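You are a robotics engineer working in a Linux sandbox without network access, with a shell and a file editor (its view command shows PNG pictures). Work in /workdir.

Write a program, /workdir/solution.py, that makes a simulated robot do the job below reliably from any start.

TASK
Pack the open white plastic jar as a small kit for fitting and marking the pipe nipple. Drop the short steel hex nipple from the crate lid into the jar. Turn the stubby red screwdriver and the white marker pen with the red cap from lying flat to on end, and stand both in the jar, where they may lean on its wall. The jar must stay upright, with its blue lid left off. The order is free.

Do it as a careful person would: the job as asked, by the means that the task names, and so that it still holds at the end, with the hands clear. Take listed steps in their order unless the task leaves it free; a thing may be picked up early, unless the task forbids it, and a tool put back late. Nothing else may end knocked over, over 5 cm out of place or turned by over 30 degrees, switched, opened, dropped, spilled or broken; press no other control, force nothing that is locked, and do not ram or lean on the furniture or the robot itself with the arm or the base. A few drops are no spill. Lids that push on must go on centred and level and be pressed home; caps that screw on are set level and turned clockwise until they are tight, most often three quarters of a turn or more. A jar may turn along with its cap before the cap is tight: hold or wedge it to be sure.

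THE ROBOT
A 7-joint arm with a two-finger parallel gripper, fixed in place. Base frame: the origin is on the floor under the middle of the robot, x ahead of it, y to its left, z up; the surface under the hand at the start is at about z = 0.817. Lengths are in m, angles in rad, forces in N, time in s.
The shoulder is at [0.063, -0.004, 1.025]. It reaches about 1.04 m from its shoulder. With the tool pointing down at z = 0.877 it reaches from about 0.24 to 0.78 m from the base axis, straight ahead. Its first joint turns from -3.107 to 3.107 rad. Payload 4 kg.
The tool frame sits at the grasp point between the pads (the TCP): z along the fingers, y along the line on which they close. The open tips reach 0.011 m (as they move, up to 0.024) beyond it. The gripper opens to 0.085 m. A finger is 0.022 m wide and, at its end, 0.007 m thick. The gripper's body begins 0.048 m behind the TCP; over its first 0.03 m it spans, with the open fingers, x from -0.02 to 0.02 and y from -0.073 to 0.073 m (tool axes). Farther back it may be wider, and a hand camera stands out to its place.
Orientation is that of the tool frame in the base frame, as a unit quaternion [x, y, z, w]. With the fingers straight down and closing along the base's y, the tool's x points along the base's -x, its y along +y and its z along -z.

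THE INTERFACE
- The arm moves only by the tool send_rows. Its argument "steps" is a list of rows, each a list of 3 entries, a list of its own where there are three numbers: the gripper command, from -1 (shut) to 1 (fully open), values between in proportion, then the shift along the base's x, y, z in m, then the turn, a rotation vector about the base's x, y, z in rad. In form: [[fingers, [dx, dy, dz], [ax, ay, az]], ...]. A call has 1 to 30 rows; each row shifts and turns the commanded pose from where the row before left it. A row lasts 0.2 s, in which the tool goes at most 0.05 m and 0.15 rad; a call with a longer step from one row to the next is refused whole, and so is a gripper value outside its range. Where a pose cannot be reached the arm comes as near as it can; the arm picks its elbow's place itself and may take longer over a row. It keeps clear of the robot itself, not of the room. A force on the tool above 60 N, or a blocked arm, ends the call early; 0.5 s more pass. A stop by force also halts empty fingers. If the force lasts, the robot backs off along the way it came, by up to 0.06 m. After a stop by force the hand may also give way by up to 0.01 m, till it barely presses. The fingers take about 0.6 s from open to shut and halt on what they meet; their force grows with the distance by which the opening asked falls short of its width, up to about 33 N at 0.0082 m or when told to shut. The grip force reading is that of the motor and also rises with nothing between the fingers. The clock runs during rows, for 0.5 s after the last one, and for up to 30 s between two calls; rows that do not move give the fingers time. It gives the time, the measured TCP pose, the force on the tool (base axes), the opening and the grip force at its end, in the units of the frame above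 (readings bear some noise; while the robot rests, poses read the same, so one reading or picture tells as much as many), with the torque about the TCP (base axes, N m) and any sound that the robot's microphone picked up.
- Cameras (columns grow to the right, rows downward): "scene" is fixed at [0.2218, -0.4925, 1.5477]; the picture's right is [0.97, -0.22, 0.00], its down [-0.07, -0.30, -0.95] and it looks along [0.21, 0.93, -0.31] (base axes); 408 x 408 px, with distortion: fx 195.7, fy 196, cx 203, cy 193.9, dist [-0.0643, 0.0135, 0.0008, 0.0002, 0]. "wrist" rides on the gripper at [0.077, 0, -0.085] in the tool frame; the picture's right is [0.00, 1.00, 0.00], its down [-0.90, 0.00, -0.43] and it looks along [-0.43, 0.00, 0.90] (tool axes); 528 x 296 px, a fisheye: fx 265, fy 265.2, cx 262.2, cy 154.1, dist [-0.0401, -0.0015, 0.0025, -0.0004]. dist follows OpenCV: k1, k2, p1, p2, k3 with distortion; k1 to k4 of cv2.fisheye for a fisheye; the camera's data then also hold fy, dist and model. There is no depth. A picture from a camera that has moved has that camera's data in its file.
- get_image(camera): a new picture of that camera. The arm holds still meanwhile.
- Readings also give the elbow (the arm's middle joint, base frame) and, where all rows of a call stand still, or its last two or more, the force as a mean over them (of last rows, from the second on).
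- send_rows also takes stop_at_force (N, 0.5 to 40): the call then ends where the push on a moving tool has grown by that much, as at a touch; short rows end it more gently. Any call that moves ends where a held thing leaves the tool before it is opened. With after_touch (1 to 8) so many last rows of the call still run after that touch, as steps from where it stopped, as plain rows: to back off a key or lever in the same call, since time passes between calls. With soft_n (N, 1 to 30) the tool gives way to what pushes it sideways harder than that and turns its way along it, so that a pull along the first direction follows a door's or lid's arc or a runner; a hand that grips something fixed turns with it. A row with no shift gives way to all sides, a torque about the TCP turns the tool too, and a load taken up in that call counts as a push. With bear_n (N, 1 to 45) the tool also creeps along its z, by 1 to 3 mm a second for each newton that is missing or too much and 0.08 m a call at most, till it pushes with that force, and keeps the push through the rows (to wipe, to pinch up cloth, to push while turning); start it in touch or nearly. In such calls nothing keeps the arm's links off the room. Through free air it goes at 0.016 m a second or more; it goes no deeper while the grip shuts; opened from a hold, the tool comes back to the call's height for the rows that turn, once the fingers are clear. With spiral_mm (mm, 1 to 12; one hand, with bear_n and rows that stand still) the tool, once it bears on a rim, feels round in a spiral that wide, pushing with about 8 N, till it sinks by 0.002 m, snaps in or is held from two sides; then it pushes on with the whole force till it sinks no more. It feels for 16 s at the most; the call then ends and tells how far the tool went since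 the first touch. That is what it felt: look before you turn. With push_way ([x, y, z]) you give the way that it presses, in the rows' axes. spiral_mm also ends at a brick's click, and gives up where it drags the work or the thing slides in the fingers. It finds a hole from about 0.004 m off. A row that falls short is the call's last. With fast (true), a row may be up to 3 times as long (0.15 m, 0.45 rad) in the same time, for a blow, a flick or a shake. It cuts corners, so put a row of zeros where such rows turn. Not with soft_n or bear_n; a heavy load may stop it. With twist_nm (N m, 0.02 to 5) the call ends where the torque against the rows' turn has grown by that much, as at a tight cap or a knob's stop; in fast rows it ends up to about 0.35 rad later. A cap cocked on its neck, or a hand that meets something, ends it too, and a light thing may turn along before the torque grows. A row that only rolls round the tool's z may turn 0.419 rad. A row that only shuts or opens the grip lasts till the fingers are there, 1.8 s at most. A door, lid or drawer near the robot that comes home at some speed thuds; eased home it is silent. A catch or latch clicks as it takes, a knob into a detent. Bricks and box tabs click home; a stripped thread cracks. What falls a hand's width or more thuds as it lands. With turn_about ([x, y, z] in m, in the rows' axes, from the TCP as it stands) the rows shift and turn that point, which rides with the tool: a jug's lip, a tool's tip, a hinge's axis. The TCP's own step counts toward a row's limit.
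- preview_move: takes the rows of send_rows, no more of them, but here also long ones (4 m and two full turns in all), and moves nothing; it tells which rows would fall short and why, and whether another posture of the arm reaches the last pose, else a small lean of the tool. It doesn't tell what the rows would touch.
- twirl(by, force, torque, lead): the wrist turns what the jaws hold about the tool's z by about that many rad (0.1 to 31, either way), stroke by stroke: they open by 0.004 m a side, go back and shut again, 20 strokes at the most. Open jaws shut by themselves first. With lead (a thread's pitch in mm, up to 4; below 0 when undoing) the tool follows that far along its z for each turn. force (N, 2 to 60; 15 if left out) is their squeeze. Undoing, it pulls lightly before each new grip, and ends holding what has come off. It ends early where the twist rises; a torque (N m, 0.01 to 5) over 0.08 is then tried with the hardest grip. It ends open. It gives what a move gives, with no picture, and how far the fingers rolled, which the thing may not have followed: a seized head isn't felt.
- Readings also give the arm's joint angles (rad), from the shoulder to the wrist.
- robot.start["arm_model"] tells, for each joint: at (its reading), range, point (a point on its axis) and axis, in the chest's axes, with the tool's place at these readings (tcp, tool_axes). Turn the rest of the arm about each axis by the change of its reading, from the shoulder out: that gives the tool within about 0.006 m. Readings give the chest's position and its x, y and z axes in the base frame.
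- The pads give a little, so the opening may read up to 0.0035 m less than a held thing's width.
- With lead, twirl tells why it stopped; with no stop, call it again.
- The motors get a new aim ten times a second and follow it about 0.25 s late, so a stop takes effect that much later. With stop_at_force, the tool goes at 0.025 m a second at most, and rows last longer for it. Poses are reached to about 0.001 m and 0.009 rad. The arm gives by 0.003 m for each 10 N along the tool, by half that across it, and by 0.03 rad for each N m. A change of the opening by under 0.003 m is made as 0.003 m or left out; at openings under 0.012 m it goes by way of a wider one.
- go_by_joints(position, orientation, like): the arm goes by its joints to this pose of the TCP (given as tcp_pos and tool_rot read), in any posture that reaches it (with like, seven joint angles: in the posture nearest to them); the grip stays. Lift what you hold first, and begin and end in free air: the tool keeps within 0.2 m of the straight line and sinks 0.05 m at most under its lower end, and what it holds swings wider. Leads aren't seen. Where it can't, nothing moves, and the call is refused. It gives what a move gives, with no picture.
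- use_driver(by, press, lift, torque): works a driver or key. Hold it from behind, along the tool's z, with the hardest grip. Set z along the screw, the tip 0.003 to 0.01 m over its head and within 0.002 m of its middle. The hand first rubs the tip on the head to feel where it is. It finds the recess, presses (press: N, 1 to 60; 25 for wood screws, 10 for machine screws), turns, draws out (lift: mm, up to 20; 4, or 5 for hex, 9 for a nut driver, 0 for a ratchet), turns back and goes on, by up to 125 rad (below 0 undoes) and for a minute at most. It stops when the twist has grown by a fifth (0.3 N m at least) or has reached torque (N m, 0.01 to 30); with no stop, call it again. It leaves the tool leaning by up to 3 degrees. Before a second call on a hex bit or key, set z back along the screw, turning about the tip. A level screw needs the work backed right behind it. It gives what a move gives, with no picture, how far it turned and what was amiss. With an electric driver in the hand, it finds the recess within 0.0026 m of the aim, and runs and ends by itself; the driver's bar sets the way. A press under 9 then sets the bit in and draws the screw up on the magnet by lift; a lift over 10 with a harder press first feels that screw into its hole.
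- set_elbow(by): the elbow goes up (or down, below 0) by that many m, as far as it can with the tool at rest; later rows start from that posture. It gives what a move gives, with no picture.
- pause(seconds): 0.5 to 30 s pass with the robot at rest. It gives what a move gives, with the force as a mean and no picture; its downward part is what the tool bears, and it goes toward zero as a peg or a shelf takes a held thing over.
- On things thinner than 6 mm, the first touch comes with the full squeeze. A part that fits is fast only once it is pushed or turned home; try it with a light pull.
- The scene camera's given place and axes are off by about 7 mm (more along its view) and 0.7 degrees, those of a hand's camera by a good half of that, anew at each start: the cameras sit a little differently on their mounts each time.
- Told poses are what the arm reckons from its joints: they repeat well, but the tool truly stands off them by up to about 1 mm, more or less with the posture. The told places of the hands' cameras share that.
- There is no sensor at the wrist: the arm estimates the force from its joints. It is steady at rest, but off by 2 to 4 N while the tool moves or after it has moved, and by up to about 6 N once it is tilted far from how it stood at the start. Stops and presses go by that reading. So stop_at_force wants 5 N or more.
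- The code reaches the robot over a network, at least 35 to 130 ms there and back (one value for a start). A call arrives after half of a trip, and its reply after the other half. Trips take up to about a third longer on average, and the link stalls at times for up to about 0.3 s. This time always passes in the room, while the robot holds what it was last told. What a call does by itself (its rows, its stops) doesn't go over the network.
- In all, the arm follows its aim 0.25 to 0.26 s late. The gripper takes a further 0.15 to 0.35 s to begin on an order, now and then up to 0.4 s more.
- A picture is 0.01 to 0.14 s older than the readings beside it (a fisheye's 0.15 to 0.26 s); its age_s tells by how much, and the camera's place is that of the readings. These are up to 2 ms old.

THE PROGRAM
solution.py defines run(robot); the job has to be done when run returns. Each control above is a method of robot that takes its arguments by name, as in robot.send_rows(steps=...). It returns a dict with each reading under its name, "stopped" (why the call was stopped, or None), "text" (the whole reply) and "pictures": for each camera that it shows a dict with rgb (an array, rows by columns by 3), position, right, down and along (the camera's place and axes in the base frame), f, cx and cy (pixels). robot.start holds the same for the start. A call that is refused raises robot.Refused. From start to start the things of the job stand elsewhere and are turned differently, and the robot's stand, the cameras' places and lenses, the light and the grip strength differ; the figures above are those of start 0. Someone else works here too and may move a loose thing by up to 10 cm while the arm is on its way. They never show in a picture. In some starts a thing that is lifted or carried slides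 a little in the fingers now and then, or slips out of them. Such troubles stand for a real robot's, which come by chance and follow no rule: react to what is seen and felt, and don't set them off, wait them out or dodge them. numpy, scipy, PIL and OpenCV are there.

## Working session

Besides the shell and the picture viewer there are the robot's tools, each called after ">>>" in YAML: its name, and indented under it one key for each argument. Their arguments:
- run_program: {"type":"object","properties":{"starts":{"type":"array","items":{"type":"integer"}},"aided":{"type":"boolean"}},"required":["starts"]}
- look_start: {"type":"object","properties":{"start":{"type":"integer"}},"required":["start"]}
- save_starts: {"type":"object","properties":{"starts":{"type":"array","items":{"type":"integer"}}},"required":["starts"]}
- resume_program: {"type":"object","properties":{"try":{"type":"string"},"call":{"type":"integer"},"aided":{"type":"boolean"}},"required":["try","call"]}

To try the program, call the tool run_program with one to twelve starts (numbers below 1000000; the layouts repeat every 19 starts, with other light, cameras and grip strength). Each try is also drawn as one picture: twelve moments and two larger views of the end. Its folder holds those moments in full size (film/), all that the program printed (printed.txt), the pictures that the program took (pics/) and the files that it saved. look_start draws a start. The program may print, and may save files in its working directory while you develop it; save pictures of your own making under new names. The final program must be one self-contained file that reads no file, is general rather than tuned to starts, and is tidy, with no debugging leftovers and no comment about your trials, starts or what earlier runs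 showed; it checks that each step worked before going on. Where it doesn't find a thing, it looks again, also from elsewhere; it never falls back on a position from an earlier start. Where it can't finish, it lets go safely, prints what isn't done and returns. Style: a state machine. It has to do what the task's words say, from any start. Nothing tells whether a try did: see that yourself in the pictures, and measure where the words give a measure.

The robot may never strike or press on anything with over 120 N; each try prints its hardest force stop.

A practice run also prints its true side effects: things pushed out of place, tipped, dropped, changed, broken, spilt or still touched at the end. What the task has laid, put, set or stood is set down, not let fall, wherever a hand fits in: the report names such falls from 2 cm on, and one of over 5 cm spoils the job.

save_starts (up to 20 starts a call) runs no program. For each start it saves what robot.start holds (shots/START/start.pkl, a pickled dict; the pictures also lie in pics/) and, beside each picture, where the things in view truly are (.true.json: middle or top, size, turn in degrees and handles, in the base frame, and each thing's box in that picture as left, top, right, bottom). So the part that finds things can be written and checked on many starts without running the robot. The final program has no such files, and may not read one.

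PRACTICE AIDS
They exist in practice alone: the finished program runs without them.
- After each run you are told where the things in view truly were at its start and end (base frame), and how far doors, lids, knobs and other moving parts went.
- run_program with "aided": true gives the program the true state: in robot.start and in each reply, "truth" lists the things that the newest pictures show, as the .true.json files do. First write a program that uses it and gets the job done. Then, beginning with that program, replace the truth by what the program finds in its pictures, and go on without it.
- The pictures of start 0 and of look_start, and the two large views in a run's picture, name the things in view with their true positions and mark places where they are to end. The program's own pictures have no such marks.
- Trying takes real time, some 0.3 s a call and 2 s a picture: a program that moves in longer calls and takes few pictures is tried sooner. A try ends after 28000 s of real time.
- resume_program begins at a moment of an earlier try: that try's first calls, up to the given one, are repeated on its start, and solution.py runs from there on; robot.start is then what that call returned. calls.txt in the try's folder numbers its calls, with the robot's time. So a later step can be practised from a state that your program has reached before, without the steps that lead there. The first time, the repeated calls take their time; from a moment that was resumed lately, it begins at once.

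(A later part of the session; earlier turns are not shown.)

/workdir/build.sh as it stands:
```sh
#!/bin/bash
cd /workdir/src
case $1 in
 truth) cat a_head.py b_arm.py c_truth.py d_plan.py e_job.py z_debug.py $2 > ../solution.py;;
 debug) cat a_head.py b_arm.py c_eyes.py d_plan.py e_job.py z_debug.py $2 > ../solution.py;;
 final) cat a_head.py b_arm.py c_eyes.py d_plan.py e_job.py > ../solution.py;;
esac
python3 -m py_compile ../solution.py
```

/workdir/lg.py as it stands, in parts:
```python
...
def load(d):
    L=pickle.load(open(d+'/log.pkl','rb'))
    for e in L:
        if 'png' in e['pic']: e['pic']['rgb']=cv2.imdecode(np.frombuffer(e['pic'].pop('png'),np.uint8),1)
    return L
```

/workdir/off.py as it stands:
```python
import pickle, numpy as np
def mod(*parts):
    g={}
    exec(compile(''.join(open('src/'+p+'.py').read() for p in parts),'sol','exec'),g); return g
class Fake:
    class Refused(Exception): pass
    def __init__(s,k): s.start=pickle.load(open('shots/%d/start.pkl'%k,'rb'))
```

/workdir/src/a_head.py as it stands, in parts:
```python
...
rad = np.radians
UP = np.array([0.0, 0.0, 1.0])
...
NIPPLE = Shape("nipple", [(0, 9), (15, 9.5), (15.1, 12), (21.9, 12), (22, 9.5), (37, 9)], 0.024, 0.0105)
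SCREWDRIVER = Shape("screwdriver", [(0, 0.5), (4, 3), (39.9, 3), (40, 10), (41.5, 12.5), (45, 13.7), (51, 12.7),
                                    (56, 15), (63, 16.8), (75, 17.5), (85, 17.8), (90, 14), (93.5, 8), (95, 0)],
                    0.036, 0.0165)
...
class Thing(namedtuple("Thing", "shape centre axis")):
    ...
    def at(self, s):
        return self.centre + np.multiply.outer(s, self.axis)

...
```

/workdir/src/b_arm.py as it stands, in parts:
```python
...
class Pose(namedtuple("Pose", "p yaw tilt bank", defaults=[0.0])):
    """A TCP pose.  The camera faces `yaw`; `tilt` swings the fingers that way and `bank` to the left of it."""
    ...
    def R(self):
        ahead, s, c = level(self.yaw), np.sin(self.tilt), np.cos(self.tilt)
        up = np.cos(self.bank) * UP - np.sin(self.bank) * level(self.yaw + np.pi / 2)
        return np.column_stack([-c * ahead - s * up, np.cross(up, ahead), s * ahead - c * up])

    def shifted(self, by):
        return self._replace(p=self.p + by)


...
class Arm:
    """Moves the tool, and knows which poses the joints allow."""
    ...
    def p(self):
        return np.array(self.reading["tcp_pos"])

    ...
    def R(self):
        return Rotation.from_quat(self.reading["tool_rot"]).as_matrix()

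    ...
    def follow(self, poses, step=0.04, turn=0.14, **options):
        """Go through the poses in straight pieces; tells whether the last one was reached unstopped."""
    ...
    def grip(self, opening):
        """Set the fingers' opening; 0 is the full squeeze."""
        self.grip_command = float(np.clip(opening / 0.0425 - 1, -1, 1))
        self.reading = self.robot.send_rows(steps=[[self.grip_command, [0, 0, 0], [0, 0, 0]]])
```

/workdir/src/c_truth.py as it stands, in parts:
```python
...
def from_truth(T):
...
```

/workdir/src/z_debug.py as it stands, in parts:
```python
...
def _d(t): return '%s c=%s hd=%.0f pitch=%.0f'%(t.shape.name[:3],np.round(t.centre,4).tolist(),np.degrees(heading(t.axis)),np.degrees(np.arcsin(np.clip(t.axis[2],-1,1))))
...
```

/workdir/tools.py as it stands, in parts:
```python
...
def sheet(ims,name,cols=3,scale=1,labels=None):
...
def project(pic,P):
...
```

```bash
cd /workdir && for s in 1 2 3 4; do echo == $s; cut -c1-220 runs/008_start$s/printed.txt | grep -v '^\s*\.\?$' | grep -v 'by joints'; done
```

```text
== 1
[3 10s cpu0.0] survey 
[10 18s cpu0.1] locate nip c=[0.732, 0.282, 0.81] hd=178 pitch=0 jar [0.348 0.34 ]
[10 18s cpu0.0] plan [0.0, 0.0, -15.0, 0.034] lay None
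[19 28s cpu0.1] pick w 0.0240 load nip c=[0.0005, -0.0, 0.0174] hd=-180 pitch=-15 at nip c=[0.732, 0.282, 0.81] hd=178 pitch=0
[23 34s cpu0.1] carry w 0.0240 load nip c=[0.0005, -0.0, 0.0174] hd=-180 pitch=-15
[27 41s cpu0.0] drop nip c=[0.3541, 0.3434, 0.876] hd=-157 pitch=15 off [0.0061 0.0034] tilt 0 yaw 203 entry 0 0
[35 49s cpu0.1] inspect jar [0.34  0.338] nip c=[0.32, 0.337, 0.831] hd=-137 pitch=0
[42 57s cpu0.1] locate scr c=[0.46, 0.072, 0.833] hd=125 pitch=0 jar [0.34  0.338]
[42 57s cpu0.0] plan [0.028, 0.0, -52.0, 0.056] lay None
[51 70s cpu0.1] pick w 0.0356 load scr c=[0.0177, -0.0, 0.0351] hd=180 pitch=-52 at scr c=[0.46, 0.072, 0.833] hd=125 pitch=0
[55 77s cpu0.6] carry w 0.0356 load scr c=[0.0178, -0.0002, 0.0352] hd=178 pitch=-51
    call 58 send_rows | stopped in row 3: the force on the tool changed by as much as was aske |  [0.3387, 0.3374, 0.9085] 0.0356 [-1.3, 3.7, 0.9] 
[62 91s cpu0.0] stand scr c=[0.3355, 0.3387, 0.8693] hd=176 pitch=85 off [-0.0045  0.0007] tilt 33 yaw 160 entry 29 -0
[73 107s cpu0.1] inspect jar [0.34  0.336] scr c=[0.351, 0.334, 0.865] hd=-9 pitch=76 | nip c=[0.318, 0.341, 0.831] hd=-118 pitch=0
[81 115s cpu0.1] locate mar c=[0.4555, 0.4699, 0.8259] hd=-179 pitch=-1 jar [0.34  0.336]
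[81 115s cpu0.0] plan [0.04, 0.0, -40.0, 0.038] lay None
[90 126s cpu0.1] pick w 0.0204 load mar c=[0.0309, -0.0, 0.0493] hd=180 pitch=-39 at mar c=[0.4555, 0.4699, 0.8259] hd=-179 pitch=-1
[94 134s cpu0.6] carry w 0.0204 load mar c=[0.0303, -0.0002, 0.0491] hd=180 pitch=-40
    call 97 send_rows | stopped in row 3: the force on the tool changed by as much as was aske |  [0.34, 0.2979, 0.9429] 0.0204 [0.1, 5.5, 1.4] 
[99 145s cpu0.0] stand mar c=[0.3309, 0.3139, 0.8882] hd=120 pitch=90 off [-0.0091 -0.0221] tilt 50 yaw 120 entry 50 -0
[107 156s cpu0.1] inspect jar [0.34  0.336] scr c=[0.351, 0.334, 0.865] hd=-9 pitch=76 | mar c=[0.3298, 0.314, 0.8875] hd=180 pitch=88 | nip c=[0.318, 0.341, 0.831] hd=-117 pitch=0
All three things are in the jar.
[108 157s cpu0.0] finish 
== 2
[3 8s cpu0.0] survey 
[10 18s cpu0.1] locate nip c=[0.732, 0.281, 0.81] hd=178 pitch=0 jar [0.321 0.272]
[10 18s cpu0.0] plan [0.0, 0.0, -15.0, 0.034] lay None
[19 28s cpu0.1] pick w 0.0240 load nip c=[-0.0011, -0.0, 0.0179] hd=180 pitch=-15 at nip c=[0.732, 0.281, 0.81] hd=178 pitch=0
[23 35s cpu0.1] carry w 0.0240 load nip c=[-0.0011, -0.0, 0.0179] hd=180 pitch=-15
[27 41s cpu0.0] drop nip c=[0.3262, 0.2737, 0.8748] hd=-160 pitch=15 off [0.0052 0.0017] tilt 0 yaw 199 entry 0 0
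[35 49s cpu0.1] inspect jar [0.315 0.269] nip c=[0.301, 0.255, 0.831] hd=-159 pitch=0
[43 58s cpu0.1] locate scr c=[0.509, 0.218, 0.833] hd=-49 pitch=0 jar [0.315 0.269]
[43 58s cpu0.0] plan [0.028, 0.0, -52.0, 0.056] lay None
[52 71s cpu0.1] pick w 0.0356 load scr c=[0.0174, 0.0, 0.0349] hd=180 pitch=-52 at scr c=[0.509, 0.218, 0.833] hd=-49 pitch=0
[56 77s cpu0.6] carry w 0.0348 load scr c=[0.0173, 0.0002, 0.0354] hd=-180 pitch=-53
    call 59 send_rows | stopped in row 3: the force on the tool changed by as much as was aske |  [0.3148, 0.2666, 0.9083] 0.0348 [1.0, -0.8, 1.7] 
[63 92s cpu0.0] stand scr c=[0.3185, 0.266, 0.87] hd=-43 pitch=85 off [ 0.0035 -0.003 ] tilt 32 yaw 320 entry 27 6
[72 104s cpu0.1] inspect jar [0.315 0.269] scr c=[0.316, 0.27, 0.85] hd=137 pitch=47 | nip c=[0.301, 0.255, 0.831] hd=-157 pitch=0
[79 112s cpu0.1] locate mar c=[0.4555, 0.4699, 0.8259] hd=-179 pitch=-1 jar [0.315 0.269]
[79 112s cpu0.0] plan [0.04, 0.0, -40.0, 0.038] lay None
[88 123s cpu0.1] pick w 0.0204 load mar c=[0.0314, 0.0, 0.0489] hd=180 pitch=-39 at mar c=[0.4555, 0.4699, 0.8259] hd=-179 pitch=-1
[92 130s cpu0.5] carry w 0.0204 load mar c=[0.0312, -0.0, 0.0488] hd=180 pitch=-39
    call 95 send_rows | stopped in row 3: the force on the tool changed by as much as was aske |  [0.3498, 0.2602, 0.9427] 0.02 [-0.1, 1.7, 1.8] 
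[97 141s cpu0.0] stand mar c=[0.3406, 0.2763, 0.8878] hd=120 pitch=90 off [0.0256 0.0073] tilt 51 yaw 120 entry 51 -0
[105 152s cpu0.1] inspect jar [0.315 0.269] scr c=[0.316, 0.27, 0.849] hd=137 pitch=47 | mar c=[0.3389, 0.2779, 0.8875] hd=-135 pitch=88 | nip c=[0.301, 0.255, 0.831] hd=-157 pitch=0
Not packed: screwdriver.
[106 153s cpu0.0] finish 
== 3
[3 9s cpu0.0] survey 
[10 17s cpu0.1] locate nip c=[0.682, 0.281, 0.81] hd=178 pitch=0 jar [0.384 0.264]
[10 17s cpu0.0] plan [0.0, 0.0, 0.0, 0.034] lay None
[19 27s cpu0.1] pick w 0.0241 load nip c=[0.0004, -0.0, 0.0147] hd=180 pitch=0 at nip c=[0.682, 0.281, 0.81] hd=178 pitch=0
[23 33s cpu0.1] carry w 0.0233 load nip c=[0.0004, -0.0, 0.0147] hd=180 pitch=0
[27 39s cpu0.0] drop nip c=[0.3904, 0.2657, 0.8783] hd=-169 pitch=0 off [0.0064 0.0017] tilt 0 yaw 191 entry 0 0
[35 47s cpu0.1] inspect jar [0.384 0.271] nip c=[0.381, 0.292, 0.831] hd=6 pitch=0
[42 53s cpu0.1] locate scr c=[0.456, 0.142, 0.833] hd=-141 pitch=0 jar [0.384 0.271]
[42 53s cpu0.0] plan [0.02, 0.0, 0.0, 0.054] lay scr c=[0.4409, 0.1494, 0.8335] hd=-91 pitch=0
[47 58s cpu0.0] pick  at scr c=[0.456, 0.142, 0.833] hd=-141 pitch=0
[54 66s cpu0.1] locate scr c=[0.408, 0.178, 0.829] hd=-156 pitch=13 jar [0.384 0.271]
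[54 66s cpu0.2] plan [0.02, 0.0, 0.0, 0.054] lay scr c=[0.3766, 0.1547, 0.8335] hd=-47 pitch=0
[63 76s cpu0.1] pick w 0.0359 load scr c=[0.0189, 0.0, 0.0149] hd=-180 pitch=-14 at scr c=[0.408, 0.178, 0.829] hd=-156 pitch=13
[64 82s cpu0.0] turn 
    call 65 send_rows | stopped in row 2: the force on the tool changed by as much as was aske |  [0.3904, 0.14, 0.8446] 0.0355 [1.7, -0.2, -1.3] 
[67 86s cpu0.0] set_down 
[74 96s cpu0.1] locate scr c=[0.378, 0.156, 0.829] hd=-48 pitch=13 jar [0.384 0.274]
[74 96s cpu0.0] plan [0.028, 0.0, -52.0, 0.056] lay None
[83 109s cpu0.1] pick w 0.0366 load scr c=[0.012, 0.0, 0.0386] hd=-180 pitch=-65 at scr c=[0.378, 0.156, 0.829] hd=-48 pitch=13
[87 115s cpu0.6] carry w 0.0366 load scr c=[0.0118, -0.0001, 0.0383] hd=179 pitch=-66
    call 90 send_rows | stopped in row 3: the force on the tool changed by as much as was aske |  [0.3872, 0.2724, 0.9077] 0.0363 [0.6, -1.0, 1.3] 
[92 126s cpu0.0] stand scr c=[0.3879, 0.2719, 0.8676] hd=-27 pitch=84 off [ 0.0039 -0.0021] tilt 19 yaw 330 entry 19 0
[101 139s cpu0.1] inspect jar [0.385 0.273] scr c=[0.383, 0.272, 0.85] hd=-22 pitch=46 | nip c=[0.382, 0.295, 0.831] hd=6 pitch=0
[108 146s cpu0.1] locate mar c=[0.4055, 0.4699, 0.8259] hd=-179 pitch=-1 jar [0.385 0.273]
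[108 146s cpu0.0] plan [0.04, 0.0, -40.0, 0.038] lay None
[117 157s cpu0.1] pick w 0.0200 load mar c=[0.0318, 0.0, 0.0486] hd=-180 pitch=-39 at mar c=[0.4055, 0.4699, 0.8259] hd=-179 pitch=-1
[121 164s cpu0.9] carry w 0.0200 load mar c=[0.0315, -0.0006, 0.0492] hd=180 pitch=-40
    call 124 send_rows | stopped in row 1: the force on the tool changed by as much as was aske |  [0.3748, 0.2338, 1.0356] 0.02 [0.2, -0.9, 0.8] 
[125 170s cpu0.0] stand mar c=[0.4055, 0.4699, 0.8259] hd=-179 pitch=-1 off [0.0205 0.1969] tilt 50 yaw 110 entry 50 -0
[129 176s cpu0.7] carry w 0.0200 load mar c=[0.031, -0.001, 0.0486] hd=180 pitch=-39
    call 132 send_rows | stopped in row 1: the force on the tool changed by as much as was aske |  [0.3669, 0.24, 1.0271] 0.02 [-0.2, -0.2, 1.8] 
[133 181s cpu0.0] stand mar c=[0.4055, 0.4699, 0.8259] hd=-179 pitch=-1 off [0.0205 0.1969] tilt 51 yaw 110 entry 51 -0
[137 188s cpu0.6] carry w 0.0200 load mar c=[0.0319, -0.0011, 0.0494] hd=179 pitch=-39
    call 140 send_rows | stopped in row 1: the force on the tool changed by as much as was aske |  [0.3618, 0.2489, 1.0271] 0.02 [-2.6, 0.1, 2.3] 
[141 193s cpu0.0] stand mar c=[0.4055, 0.4699, 0.8259] hd=-179 pitch=-1 off [0.0205 0.1969] tilt 51 yaw 110 entry 51 -0
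[145 200s cpu0.5] carry w 0.0200 load mar c=[0.0319, -0.0004, 0.0489] hd=180 pitch=-38
    call 148 send_rows | stopped in row 3: the force on the tool changed by as much as was aske |  [0.3808, 0.228, 0.9431] 0.02 [-2.3, -2.2, 2.3] 
[150 210s cpu0.0] stand mar c=[0.3779, 0.2464, 0.8878] hd=-80 pitch=90 off [-0.0071 -0.0266] tilt 52 yaw 100 entry 52 -0
[158 221s cpu0.1] inspect jar [0.385 0.273] scr c=[0.383, 0.272, 0.85] hd=-22 pitch=46 | mar c=[0.3778, 0.2471, 0.8875] hd=153 pitch=88 | nip c=[0.382, 0.295, 0.831] hd=6 pitch=0
Not packed: screwdriver.
[159 222s cpu0.0] finish 
== 4
[3 8s cpu0.0] survey 
[10 18s cpu0.1] locate nip c=[0.682, 0.181, 0.81] hd=178 pitch=0 jar [0.365 0.227]
[10 18s cpu0.0] plan [0.0, 0.0, 0.0, 0.034] lay None
[19 29s cpu0.1] pick w 0.0238 load nip c=[0.0, -0.0, 0.0156] hd=-180 pitch=0 at nip c=[0.682, 0.181, 0.81] hd=178 pitch=0
[23 35s cpu0.1] carry w 0.0238 load nip c=[0.0, -0.0, 0.0156] hd=-180 pitch=0
[27 42s cpu0.0] drop nip c=[0.3713, 0.2288, 0.8777] hd=-163 pitch=-0 off [0.0063 0.0018] tilt 0 yaw 197 entry 0 0
[35 50s cpu0.1] inspect jar [0.365 0.227] nip c=[0.369, 0.245, 0.831] hd=-157 pitch=0
[42 59s cpu0.1] locate scr c=[0.362, -0.182, 0.833] hd=53 pitch=0 jar [0.365 0.227]
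[42 59s cpu0.0] plan [0.028, 0.0, -52.0, 0.056] lay None
[51 74s cpu0.1] pick w 0.0356 load scr c=[0.0168, -0.0, 0.0347] hd=180 pitch=-52 at scr c=[0.362, -0.182, 0.833] hd=53 pitch=0
[55 82s cpu0.5] carry w 0.0353 load scr c=[0.0175, 0.0001, 0.0337] hd=179 pitch=-48
    call 58 send_rows | stopped in row 3: the force on the tool changed by as much as was aske |  [0.3656, 0.2253, 0.9071] 0.0346 [0.1, -0.1, 2.0] 
[62 96s cpu0.0] stand scr c=[0.3624, 0.2306, 0.8698] hd=125 pitch=85 off [-0.0026  0.0036] tilt 36 yaw 120 entry 33 -1
[70 106s cpu0.1] inspect jar [0.366 0.225] scr c=[0.372, 0.217, 0.864] hd=-51 pitch=76 | nip c=[0.368, 0.25, 0.831] hd=-179 pitch=0
[77 113s cpu0.1] locate mar c=[0.4055, 0.3699, 0.8259] hd=-179 pitch=-1 jar [0.366 0.225]
[77 113s cpu0.0] plan [0.04, 0.0, -40.0, 0.038] lay None
[86 126s cpu0.1] pick w 0.0202 load mar c=[0.0305, -0.0, 0.049] hd=-180 pitch=-39 at mar c=[0.4055, 0.3699, 0.8259] hd=-179 pitch=-1
    call 87 send_rows | stopped in row 4: the held thing left the tool; the commanded pose is  |  [0.3513, 0.368, 0.9572] 0.0 [1.0, 1.1, -2.2] 
[87 127s cpu0.2] carry w 0.0000 load mar c=[0.0305, -0.0, 0.049] hd=-180 pitch=-39
The marker slipped out of the fingers.
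[87 127s cpu0.0] lost 
[95 137s cpu0.1] locate mar c=[0.3985, 0.3717, 0.8259] hd=-177 pitch=-1 jar [0.366 0.225]
[95 137s cpu0.0] plan [0.04, 0.0, -40.0, 0.038] lay None
[104 150s cpu0.1] pick w 0.0194 load mar c=[0.0311, 0.0, 0.0492] hd=180 pitch=-39 at mar c=[0.3985, 0.3717, 0.8259] hd=-177 pitch=-1
[108 157s cpu0.7] carry w 0.0194 load mar c=[0.0315, 0.001, 0.0491] hd=-178 pitch=-39
    call 111 send_rows | stopped in row 3: the force on the tool changed by as much as was aske |  [0.3535, 0.2109, 0.9431] 0.0194 [1.8, 1.0, 2.4] 
[113 168s cpu0.0] stand mar c=[0.3463, 0.2278, 0.8877] hd=17 pitch=89 off [-0.0197  0.0028] tilt 51 yaw 110 entry 51 -0
[121 180s cpu0.1] inspect jar [0.366 0.225] scr c=[0.372, 0.217, 0.864] hd=-51 pitch=76 | mar c=[0.3449, 0.227, 0.8875] hd=180 pitch=89 | nip c=[0.368, 0.25, 0.831] hd=-179 pitch=0
All three things are in the jar.
[122 181s cpu0.0] finish 
```

```bash
cd /workdir && sed -n 52,66p runs/008_start2/calls.txt | cut -c1-300; cat > tmp/x1.py <<'E'

def run(robot):
    import pickle
    st=robot.start
    if 'arm_model' not in st: print('no model', list(st))
    arm=Arm(robot); ims=[]
    def snap(tag):
        r=robot.get_image(camera='wrist'); T=from_truth(r['truth']); ims.append(r['pictures']['wrist']['rgb'])
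        s=T.get(SCREWDRIVER)
        print(tag,'tcp',arm.p.round(4),'w',arm.opening,'jar',T.get('jar'),s and _d(s),s and s.at(-.0475).round(4), [(t['yaw'],t['tilt'],t.get('handles')) for t in r['truth'] if 'stubby' in t['name']])
    snap('before')
    arm.grip(arm.opening+.007); snap('open'); robot.pause(seconds=2); snap('wait')
    pose=arm.pose
    for k in range(1,6):
        arm.follow([pose.shifted(k*(.002*UP-.01*pose.R[:,2]))],step=.012); snap('back%d'%k)
    pickle.dump(ims,open('ims.pkl','wb'))
E
./build.sh truth ../tmp/x1.py
```

```text
52 71.0 s send_rows
53 74.4 s send_rows
54 74.5 s get_image
55 77.0 s send_rows
56 77.1 s get_image
57 78.7 s send_rows
58 79.6 s send_rows
59 84.6 s send_rows
60 87.2 s send_rows
61 88.3 s send_rows
62 90.0 s send_rows
63 91.8 s send_rows
64 92.7 s send_rows
65 94.6 s send_rows
66 99.2 s send_rows
```

>>> resume_program:
  try: "008_start2"
  call: 61
  aided: true

```text
start 2: the program ran to its end; ended at 98 s after 15 calls; force stops 0; side effects: none; picture: runs/009_start2/film.png
truly, at the start (base frame, m): steel hex nipple middle [0.732, 0.281, 0.81], turned 88.0 degrees; white parts jar middle [0.321, 0.272, 0.861], turned 75.0 degrees; stubby screwdriver middle [0.509, 0.218, 0.833], turned 131.0 degrees; marker pen middle [0.461, 0.47, 0.826], turned -90.0 degrees; marker cap middle [0.409, 0.469, 0.825], turned -90.0 degrees
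truly, at the end (base frame, m): white parts jar middle [0.315, 0.269, 0.861], turned 76.0 degrees; stubby screwdriver middle [0.316, 0.271, 0.85], turned -39.0 degrees; marker pen middle [0.461, 0.47, 0.826], turned -90.0 degrees; marker cap middle [0.409, 0.469, 0.825], turned -90.0 degrees; 53 mm O-ring middle [0.616, 0.283, 0.804], turned -90.0 degrees; flat flange gasket middle [0.617, 0.285, 0.801], turned -90.0 degrees; 45 mm O-ring middle [0.624, 0.296, 0.808], turned -90.0 degrees; 28 x 50 x 5 mm rod seal middle [0.628, 0.397, 0.804], turned -90.0 degrees; o-ring bag middle [0.645, 0.285, 0.804]; grey rubber washer middle [0.634, 0.395, 0.801], turned -90.0 degrees; 28 x 50 x 7 mm rod seal middle [0.646, 0.393, 0.81], turned -90.0 degrees; 46 mm O-ring middle [0.649, 0.399, 0.815], turned -91.0 degrees; 43 x 59 x 6.5 mm piston seal middle [0.615, 0.476, 0.812], turned -90.0 degrees; rod seal bag middle [0.646, 0.387, 0.805]; 64 mm O-ring middle [0.621, 0.477, 0.817], turned -90.0 degrees; grey rubber diaphragm middle [0.617, 0.476, 0.801], turned -90.0 degrees
before tcp [0.3151 0.2683 0.9091] w 0.0348 jar [0.315 0.269 0.905] scr c=[0.318, 0.266, 0.87] hd=-45 pitch=84 [0.3144 0.2696 0.8228] [(135.0, 84, [[0.32, 0.264, 0.896]])]
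open tcp [0.3151 0.2682 0.9094] w 0.0416 jar [0.315 0.269 0.905] scr c=[0.316, 0.271, 0.85] hd=142 pitch=47 [0.3415 0.2509 0.8153] [(-39.0, 128, [[0.302, 0.282, 0.869]])]
wait tcp [0.3151 0.2682 0.9094] w 0.0416 jar [0.315 0.269 0.905] scr c=[0.316, 0.271, 0.85] hd=142 pitch=47 [0.3415 0.2509 0.8153] [(-39.0, 128, [[0.302, 0.282, 0.869]])]
back1 tcp [0.3115 0.2716 0.9198] w 0.0416 jar [0.315 0.269 0.905] scr c=[0.316, 0.271, 0.85] hd=142 pitch=47 [0.3415 0.2509 0.8153] [(-39.0, 128, [[0.302, 0.282, 0.869]])]
back2 tcp [0.3073 0.2749 0.9303] w 0.0416 jar [0.315 0.269 0.905] scr c=[0.316, 0.271, 0.85] hd=142 pitch=47 [0.3415 0.2509 0.8153] [(-39.0, 128, [[0.302, 0.282, 0.869]])]
back3 tcp [0.3023 0.2786 0.9406] w 0.0416 jar [0.315 0.269 0.905] scr c=[0.316, 0.271, 0.85] hd=142 pitch=47 [0.3415 0.2509 0.8153] [(-39.0, 128, [[0.302, 0.282, 0.869]])]
back4 tcp [0.299  0.2814 0.9517] w 0.0416 jar [0.315 0.269 0.905] scr c=[0.316, 0.271, 0.85] hd=142 pitch=47 [0.3415 0.2509 0.8153] [(-39.0, 128, [[0.302, 0.282, 0.869]])]
back5 tcp [0.2952 0.2858 0.9623] w 0.0416 jar [0.315 0.269 0.905] scr c=[0.316, 0.271, 0.85] hd=142 pitch=47 [0.3415 0.2509 0.8153] [(-39.0, 128, [[0.302, 0.282, 0.869]])]
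```

```bash
cd /workdir && cat > tmp/x1.py <<'E'

def run(robot):
    import pickle
    arm=Arm(robot); ims=[]
    def snap(tag):
        r=robot.get_image(camera='wrist'); T=from_truth(r['truth']); ims.append(r['pictures']['wrist']['rgb'])
        s=T.get(SCREWDRIVER)
        print(tag,r['taken'] if not isinstance(r['taken'],dict) else '','jar',T.get('jar'),s and _d(s),s and s.at(-.0475).round(4), [(t['yaw'],t['tilt']) for t in r['truth'] if 'stubby' in t['name']], T.get(NIPPLE) and _d(T[NIPPLE]))
    snap('before')
    r=robot.send_rows(steps=[[(arm.opening+.007)/.0425-1,[0,0,-0.0001],[0,0,0]]]); print(r['time'],r['grip_width'],r['text'][-200:])
    for k in range(8): snap('t%d'%k)
    pickle.dump(ims,open('ims.pkl','wb'))
E
./build.sh truth ../tmp/x1.py
```

```text
(no output)
```

>>> resume_program:
  try: "008_start2"
  call: 61
  aided: true

```text
start 2: the program ran to its end; ended at 91 s after 10 calls; force stops 0; side effects: none; picture: runs/010_start2/film.png
truly, at the start (base frame, m): steel hex nipple middle [0.732, 0.281, 0.81], turned 88.0 degrees; white parts jar middle [0.321, 0.272, 0.861], turned 75.0 degrees; stubby screwdriver middle [0.509, 0.218, 0.833], turned 131.0 degrees; marker pen middle [0.461, 0.47, 0.826], turned -90.0 degrees; marker cap middle [0.409, 0.469, 0.825], turned -90.0 degrees
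truly, at the end (base frame, m): white parts jar middle [0.315, 0.269, 0.861], turned 76.0 degrees; marker pen middle [0.461, 0.47, 0.826], turned -90.0 degrees; marker cap middle [0.409, 0.469, 0.825], turned -90.0 degrees; 53 mm O-ring middle [0.616, 0.283, 0.804], turned -90.0 degrees; flat flange gasket middle [0.617, 0.285, 0.801], turned -90.0 degrees; 45 mm O-ring middle [0.624, 0.296, 0.808], turned -90.0 degrees; o-ring bag middle [0.645, 0.285, 0.804]; 28 x 50 x 5 mm rod seal middle [0.628, 0.397, 0.804], turned -90.0 degrees; grey rubber washer middle [0.634, 0.395, 0.801], turned -90.0 degrees; 28 x 50 x 7 mm rod seal middle [0.646, 0.393, 0.81], turned -90.0 degrees; 46 mm O-ring middle [0.649, 0.399, 0.815], turned -91.0 degrees; rod seal bag middle [0.646, 0.387, 0.805]; 43 x 59 x 6.5 mm piston seal middle [0.615, 0.476, 0.812], turned -90.0 degrees; 64 mm O-ring middle [0.621, 0.477, 0.817], turned -90.0 degrees; 42 x 65 x 7 mm piston seal middle [0.623, 0.475, 0.805], turned -90.0 degrees; piston seal bag middle [0.645, 0.468, 0.807]
before  jar [0.315 0.269 0.905] scr c=[0.318, 0.266, 0.87] hd=-45 pitch=84 [0.3144 0.2696 0.8228] [(135.0, 84)] None
90.0 0.0416 564]
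elbow: [0.2178, 0.1449, 1.3871]
joints allow a turn about the tool's z of: [4.189, -2.967]
chest position: [0.0001, 0.0001, 1.0248]
chest axes: [[1.0, 0.0, 0.0], [0.0, 1.0, 0.0], [0.0, 0.0, 1.0]]
t0  jar [0.315 0.269 0.905] scr c=[0.316, 0.271, 0.85] hd=142 pitch=47 [0.3415 0.2509 0.8153] [(-39.0, 128)] None
t1  jar [0.315 0.269 0.905] scr c=[0.316, 0.271, 0.85] hd=142 pitch=47 [0.3415 0.2509 0.8153] [(-39.0, 128)] None
t2  jar [0.315 0.269 0.905] scr c=[0.316, 0.271, 0.85] hd=142 pitch=47 [0.3415 0.2509 0.8153] [(-39.0, 128)] None
t3  jar [0.315 0.269 0.905] scr c=[0.316, 0.271, 0.85] hd=142 pitch=47 [0.3415 0.2509 0.8153] [(-39.0, 128)] None
t4  jar [0.315 0.269 0.905] scr c=[0.316, 0.271, 0.85] hd=142 pitch=47 [0.3415 0.2509 0.8153] [(-39.0, 128)] None
t5  jar [0.315 0.269 0.905] scr c=[0.316, 0.271, 0.85] hd=142 pitch=47 [0.3415 0.2509 0.8153] [(-39.0, 128)] None
t6  jar [0.315 0.269 0.905] scr c=[0.316, 0.271, 0.85] hd=142 pitch=47 [0.3415 0.2509 0.8153] [(-39.0, 128)] None
t7  jar [0.315 0.269 0.905] scr c=[0.316, 0.271, 0.85] hd=142 pitch=47 [0.3415 0.2509 0.8153] [(-39.0, 128)] None
```

```bash
cd /workdir && cat > tmp/t2.py <<'E'
import sys; sys.path.insert(0,'.')
from off import *; from lg import *; from tools import *
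globals().update(mod('a_head','b_arm','c_truth'))
ims=[]
for d in ('008_start1','008_start2','008_start3','008_start4'):
    L=load('runs/'+d)
    es=[e for e in L if e['state']=='inspect' and e['shape']=='screwdriver']
    for e in es:
        T=from_truth(e['truth']); p=e['pic']
        c=project(p,T['jar']).round().astype(int); k=4
        im=cv2.resize(p['rgb'][c[1]-60:c[1]+60,c[0]-60:c[0]+60],None,fx=k,fy=k,interpolation=cv2.INTER_CUBIC)
        im=(255*(im/255.)**0.6).astype(np.uint8)
        s=T[SCREWDRIVER]
        for q in project(p,s.at(np.array([-.0475,-.0075,.0475]))): cv2.circle(im,tuple((((q-c+60)+.5)*k).astype(int).tolist()),2,(0,255,0),-1)
        ims.append(im)
    print([t for t in es[-1]['truth'] if 'stubby' in t['name']])
sheet(ims,'tmp/a.png',3)
E
python3 tmp/t2.py
```

```text
[{'name': 'stubby screwdriver', 'centre': [0.351, 0.334, 0.865], 'size': [0.095, 0.036, 0.033], 'yaw': 167.0, 'tilt': 104, 'foot_top_z': [0.814, 0.916], 'handles': [[0.357, 0.333, 0.89]]}]
[{'name': 'stubby screwdriver', 'centre': [0.316, 0.27, 0.85], 'size': [0.095, 0.036, 0.033], 'yaw': -42.0, 'tilt': 131, 'foot_top_z': [0.801, 0.898], 'handles': [[0.303, 0.282, 0.869]]}]
[{'name': 'stubby screwdriver', 'centre': [0.383, 0.272, 0.85], 'size': [0.095, 0.036, 0.033], 'yaw': 157.0, 'tilt': 124, 'foot_top_z': [0.8, 0.901], 'handles': [[0.4, 0.265, 0.869]]}]
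[{'name': 'stubby screwdriver', 'centre': [0.372, 0.217, 0.864], 'size': [0.095, 0.036, 0.033], 'yaw': 129.0, 'tilt': 106, 'foot_top_z': [0.812, 0.916], 'handles': [[0.376, 0.212, 0.889]]}]
```

View /workdir/tmp/a.png

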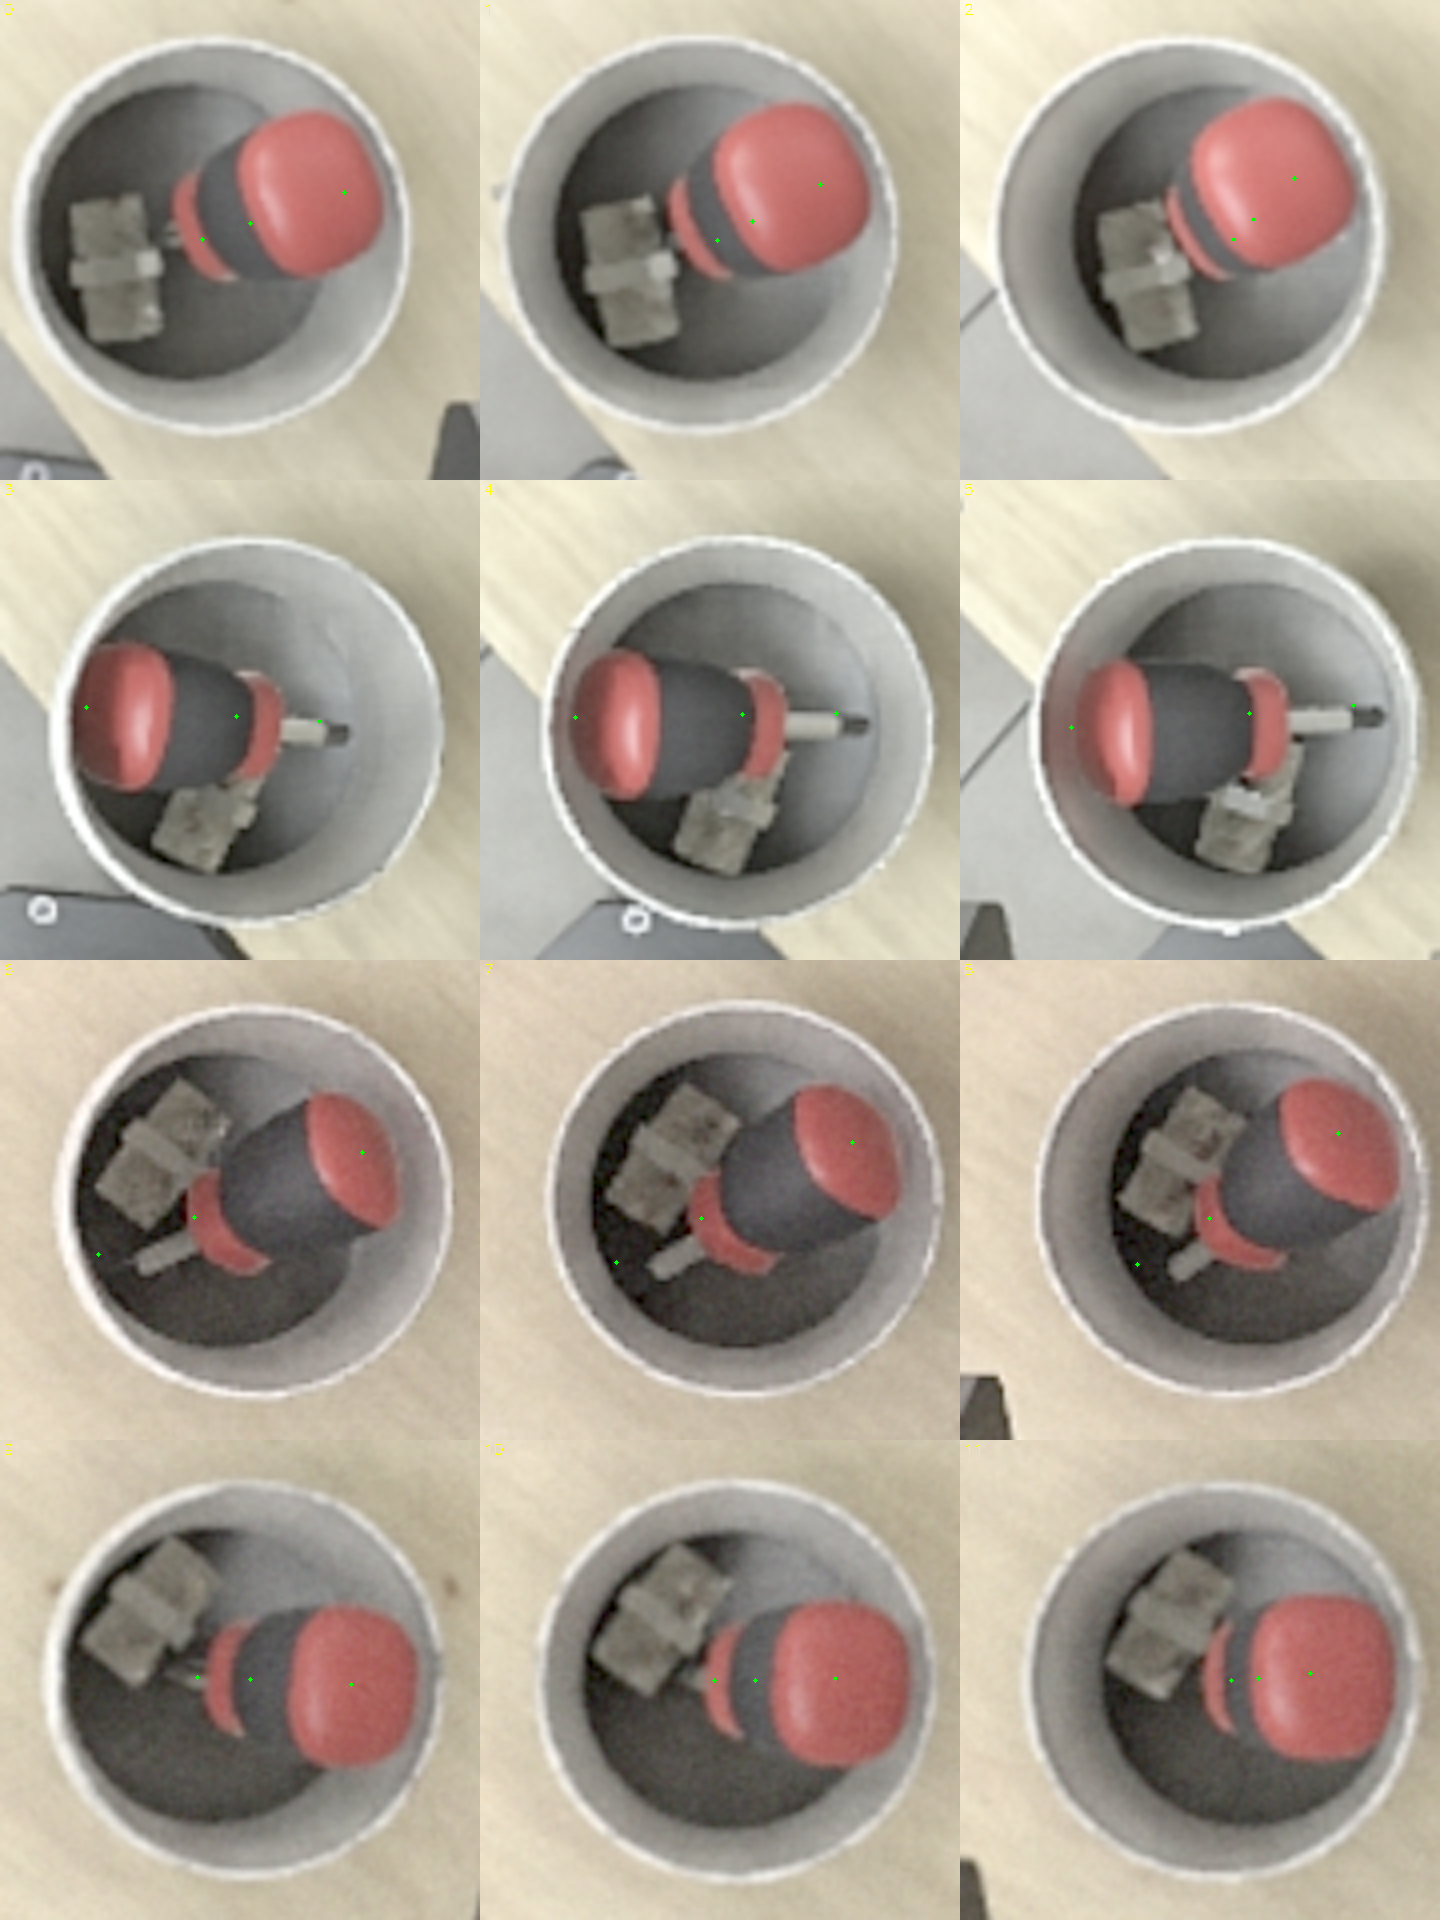

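```bash
cd /workdir && cat > tmp/x1.py <<'E'

def run(robot):
    import json,os
    Q=json.load(open('/workdir/tmp/queue.json')); k=len([d for d in os.listdir('/workdir/runs')])
    print('K',k,os.getcwd())
E
echo '[1]' > tmp/queue.json; ./build.sh truth ../tmp/x1.py; ls runs | wc -l
```

```text
15
```

>>> resume_program:
  try: "008_start2"
  call: 61
  aided: true

```text
start 2: the program ran to its end; ended at 88 s after 0 calls; force stops 0; side effects: stubby screwdriver is still touched; picture: runs/011_start2/film.png
truly, at the start (base frame, m): steel hex nipple middle [0.732, 0.281, 0.81], turned 88.0 degrees; white parts jar middle [0.321, 0.272, 0.861], turned 75.0 degrees; stubby screwdriver middle [0.509, 0.218, 0.833], turned 131.0 degrees; marker pen middle [0.461, 0.47, 0.826], turned -90.0 degrees; marker cap middle [0.409, 0.469, 0.825], turned -90.0 degrees
truly, at the end (base frame, m): white parts jar middle [0.315, 0.269, 0.861], turned 75.0 degrees; stubby screwdriver middle [0.318, 0.266, 0.87], turned 135.0 degrees; marker pen middle [0.461, 0.47, 0.826], turned -90.0 degrees; marker cap middle [0.409, 0.469, 0.825], turned -90.0 degrees; 53 mm O-ring middle [0.616, 0.283, 0.804], turned -90.0 degrees; flat flange gasket middle [0.617, 0.285, 0.801], turned -90.0 degrees; 45 mm O-ring middle [0.624, 0.296, 0.808], turned -90.0 degrees; o-ring bag middle [0.645, 0.285, 0.804]; 28 x 50 x 5 mm rod seal middle [0.628, 0.397, 0.804], turned -90.0 degrees; grey rubber washer middle [0.634, 0.395, 0.801], turned -90.0 degrees; 28 x 50 x 7 mm rod seal middle [0.646, 0.393, 0.81], turned -90.0 degrees; 46 mm O-ring middle [0.649, 0.399, 0.815], turned -91.0 degrees; rod seal bag middle [0.646, 0.387, 0.805]; 43 x 59 x 6.5 mm piston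 seal middle [0.615, 0.476, 0.812], turned -90.0 degrees; 64 mm O-ring middle [0.621, 0.477, 0.817], turned -90.0 degrees; 42 x 65 x 7 mm piston seal middle [0.623, 0.475, 0.805], turned -90.0 degrees
K 16 /workdir/runs/011_start2
```

```bash
cd /workdir && cat > tmp/x1.py <<'E'

def run(robot):
    import json,os
    Q=json.load(open('/workdir/tmp/queue.json')); q=Q[os.path.basename(os.getcwd())[:3]]; print(q)
    arm=Arm(robot); arm.grip_command=-1
    def snap(tag):
        r=robot.get_image(camera='wrist'); T=from_truth(r['truth'])
        s=T.get(SCREWDRIVER)
        print(tag,'z %.4f'%arm.p[2],'w',arm.opening,'F',arm.reading['contact_force'],'jar',T['jar'][:2],s and _d(s),s and (s.at(-.0475)-T['jar']*(1,1,0)).round(4))
    for a,v in q:
        if a=='down': arm.follow([arm.pose.shifted(-v*UP)],step=.002)
        if a=='open': arm.grip(arm.opening+v)
        if a=='wait': robot.pause(seconds=v)
        snap(a)
    pose=arm.pose
    arm.follow([pose.shifted(.01*UP-.05*pose.R[:,2])],step=.012)
    arm.follow([Pose(arm.p+.1*UP,pose.yaw,rad(-5))]); snap('end')
E
cat > tmp/queue.json <<'E'
{"012":[["down",0.002],["open",0.007]],"013":[["down",0.002],["down",0.002],["down",0.002],["open",0.007]],"014":[["open",0.001],["open",0.003],["open",0.003]]}
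E
./build.sh truth ../tmp/x1.py
```

```text
(no output)
```

>>> resume_program:
  try: "008_start2"
  call: 61
  aided: true

```text
start 2: the program ran to its end; ended at 95 s after 7 calls; force stops 0; side effects: none; picture: runs/012_start2/film.png
truly, at the start (base frame, m): steel hex nipple middle [0.732, 0.281, 0.81], turned 88.0 degrees; white parts jar middle [0.321, 0.272, 0.861], turned 75.0 degrees; stubby screwdriver middle [0.509, 0.218, 0.833], turned 131.0 degrees; marker pen middle [0.461, 0.47, 0.826], turned -90.0 degrees; marker cap middle [0.409, 0.469, 0.825], turned -90.0 degrees
truly, at the end (base frame, m): steel hex nipple middle [0.301, 0.255, 0.831], turned 112.0 degrees; white parts jar middle [0.314, 0.268, 0.861], turned 76.0 degrees; stubby screwdriver middle [0.316, 0.27, 0.851], turned -38.0 degrees; marker pen middle [0.461, 0.47, 0.826], turned -90.0 degrees; marker cap middle [0.409, 0.469, 0.825], turned -90.0 degrees; 53 mm O-ring middle [0.616, 0.283, 0.804], turned -90.0 degrees; flat flange gasket middle [0.617, 0.285, 0.801], turned -90.0 degrees; 45 mm O-ring middle [0.624, 0.296, 0.808], turned -90.0 degrees; 28 x 50 x 5 mm rod seal middle [0.628, 0.397, 0.804], turned -90.0 degrees; o-ring bag middle [0.645, 0.285, 0.804]; grey rubber washer middle [0.634, 0.395, 0.801], turned -90.0 degrees; 28 x 50 x 7 mm rod seal middle [0.646, 0.393, 0.81], turned -90.0 degrees; 46 mm O-ring middle [0.649, 0.399, 0.815], turned -91.0 degrees; 43 x 59 x 6.5 mm piston seal middle [0.615, 0.476, 0.812], turned -90.0 degrees; rod seal bag middle [0.646, 0.387, 0.805]
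[['down', 0.002], ['open', 0.007]]
down z 0.9083 w 0.0348 F [0.9, -0.6, 3.9] jar [0.315 0.269] scr c=[0.318, 0.267, 0.869] hd=-56 pitch=82 [-6.00e-04  3.40e-03  8.22e-01]
open z 0.9071 w 0.0416 F [1.5, -1.5, 2.4] jar [0.314 0.268] scr c=[0.316, 0.27, 0.851] hd=144 pitch=48 [ 0.0279 -0.0165  0.8158]
end z 1.0600 w 0.0416 F [-0.1, 0.5, 0.9] jar [0.314 0.268] scr c=[0.316, 0.27, 0.851] hd=144 pitch=48 [ 0.0279 -0.0165  0.8158]
```

>>> resume_program:
  try: "008_start2"
  call: 61
  aided: true

```text
start 2: the program ran to its end; ended at 98 s after 11 calls; force stops 0; side effects: none; picture: runs/013_start2/film.png
truly, at the start (base frame, m): steel hex nipple middle [0.732, 0.281, 0.81], turned 88.0 degrees; white parts jar middle [0.321, 0.272, 0.861], turned 75.0 degrees; stubby screwdriver middle [0.509, 0.218, 0.833], turned 131.0 degrees; marker pen middle [0.461, 0.47, 0.826], turned -90.0 degrees; marker cap middle [0.409, 0.469, 0.825], turned -90.0 degrees
truly, at the end (base frame, m): steel hex nipple middle [0.301, 0.255, 0.831], turned 112.0 degrees; white parts jar middle [0.314, 0.269, 0.861], turned 76.0 degrees; stubby screwdriver middle [0.315, 0.27, 0.85], turned -40.0 degrees; marker pen middle [0.461, 0.47, 0.826], turned -90.0 degrees; marker cap middle [0.409, 0.469, 0.825], turned -90.0 degrees; 53 mm O-ring middle [0.616, 0.283, 0.804], turned -90.0 degrees; flat flange gasket middle [0.617, 0.285, 0.801], turned -90.0 degrees; 28 x 50 x 5 mm rod seal middle [0.628, 0.397, 0.804], turned -90.0 degrees; o-ring bag middle [0.645, 0.285, 0.804]; grey rubber washer middle [0.634, 0.395, 0.801], turned -90.0 degrees; 28 x 50 x 7 mm rod seal middle [0.646, 0.393, 0.81], turned -90.0 degrees; 46 mm O-ring middle [0.649,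 0.399, 0.815], turned -91.0 degrees; 43 x 59 x 6.5 mm piston seal middle [0.615, 0.476, 0.812], turned -90.0 degrees; rod seal bag middle [0.646, 0.387, 0.805]; 64 mm O-ring middle [0.621, 0.477, 0.817], turned -90.0 degrees
[['down', 0.002], ['down', 0.002], ['down', 0.002], ['open', 0.007]]
down z 0.9083 w 0.0348 F [0.9, -0.6, 3.9] jar [0.315 0.269] scr c=[0.318, 0.267, 0.869] hd=-56 pitch=82 [-6.00e-04  3.40e-03  8.22e-01]
down z 0.9082 w 0.0348 F [0.4, -0.9, 8.4] jar [0.315 0.269] scr c=[0.318, 0.267, 0.869] hd=-45 pitch=84 [-6.000e-04  1.600e-03  8.218e-01]
down z 0.9081 w 0.0348 F [-0.4, -0.5, 13.2] jar [0.315 0.269] scr c=[0.318, 0.267, 0.869] hd=-56 pitch=82 [-6.00e-04  3.40e-03  8.22e-01]
open z 0.9082 w 0.0416 F [0.9, -0.5, 1.0] jar [0.314 0.269] scr c=[0.315, 0.27, 0.85] hd=142 pitch=47 [ 0.0265 -0.0191  0.8153]
end z 1.0559 w 0.0416 F [1.0, 0.6, 1.6] jar [0.314 0.269] scr c=[0.315, 0.27, 0.85] hd=142 pitch=47 [ 0.0265 -0.0191  0.8153]
```

>>> resume_program:
  try: "008_start2"
  call: 61
  aided: true

```text
start 2: the program ran to its end; ended at 96 s after 9 calls; force stops 0; side effects: none; picture: runs/014_start2/film.png
truly, at the start (base frame, m): steel hex nipple middle [0.732, 0.281, 0.81], turned 88.0 degrees; white parts jar middle [0.321, 0.272, 0.861], turned 75.0 degrees; stubby screwdriver middle [0.509, 0.218, 0.833], turned 131.0 degrees; marker pen middle [0.461, 0.47, 0.826], turned -90.0 degrees; marker cap middle [0.409, 0.469, 0.825], turned -90.0 degrees
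truly, at the end (base frame, m): steel hex nipple middle [0.302, 0.255, 0.831], turned 111.0 degrees; white parts jar middle [0.316, 0.268, 0.861], turned 74.0 degrees; stubby screwdriver middle [0.317, 0.269, 0.849], turned -51.0 degrees; marker pen middle [0.461, 0.47, 0.826], turned -90.0 degrees; marker cap middle [0.409, 0.469, 0.825], turned -90.0 degrees; 53 mm O-ring middle [0.616, 0.283, 0.804], turned -90.0 degrees; flat flange gasket middle [0.617, 0.285, 0.801], turned -90.0 degrees; 45 mm O-ring middle [0.624, 0.296, 0.808], turned -90.0 degrees; 28 x 50 x 5 mm rod seal middle [0.628, 0.397, 0.804], turned -90.0 degrees; o-ring bag middle [0.645, 0.285, 0.804]; grey rubber washer middle [0.634, 0.395, 0.801], turned -90.0 degrees; 28 x 50 x 7 mm rod seal middle [0.646, 0.393, 0.81], turned -90.0 degrees; 46 mm O-ring middle [0.649, 0.399, 0.815], turned -91.0 degrees; 43 x 59 x 6.5 mm piston seal middle [0.615, 0.476, 0.812], turned -90.0 degrees
[['open', 0.001], ['open', 0.003], ['open', 0.003]]
open z 0.9090 w 0.0364 F [2.0, -1.0, 1.1] jar [0.316 0.268] scr c=[0.317, 0.269, 0.849] hd=128 pitch=47 [ 0.0211 -0.0245  0.8143]
open z 0.9091 w 0.0396 F [1.9, -1.0, 0.9] jar [0.316 0.268] scr c=[0.317, 0.269, 0.849] hd=128 pitch=47 [ 0.0211 -0.0245  0.8143]
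open z 0.9091 w 0.0424 F [1.9, -1.0, 1.1] jar [0.316 0.268] scr c=[0.317, 0.269, 0.849] hd=128 pitch=47 [ 0.0211 -0.0245  0.8143]
end z 1.0614 w 0.0424 F [0.3, 0.2, 0.6] jar [0.316 0.268] scr c=[0.317, 0.269, 0.849] hd=128 pitch=47 [ 0.0211 -0.0245  0.8143]
```

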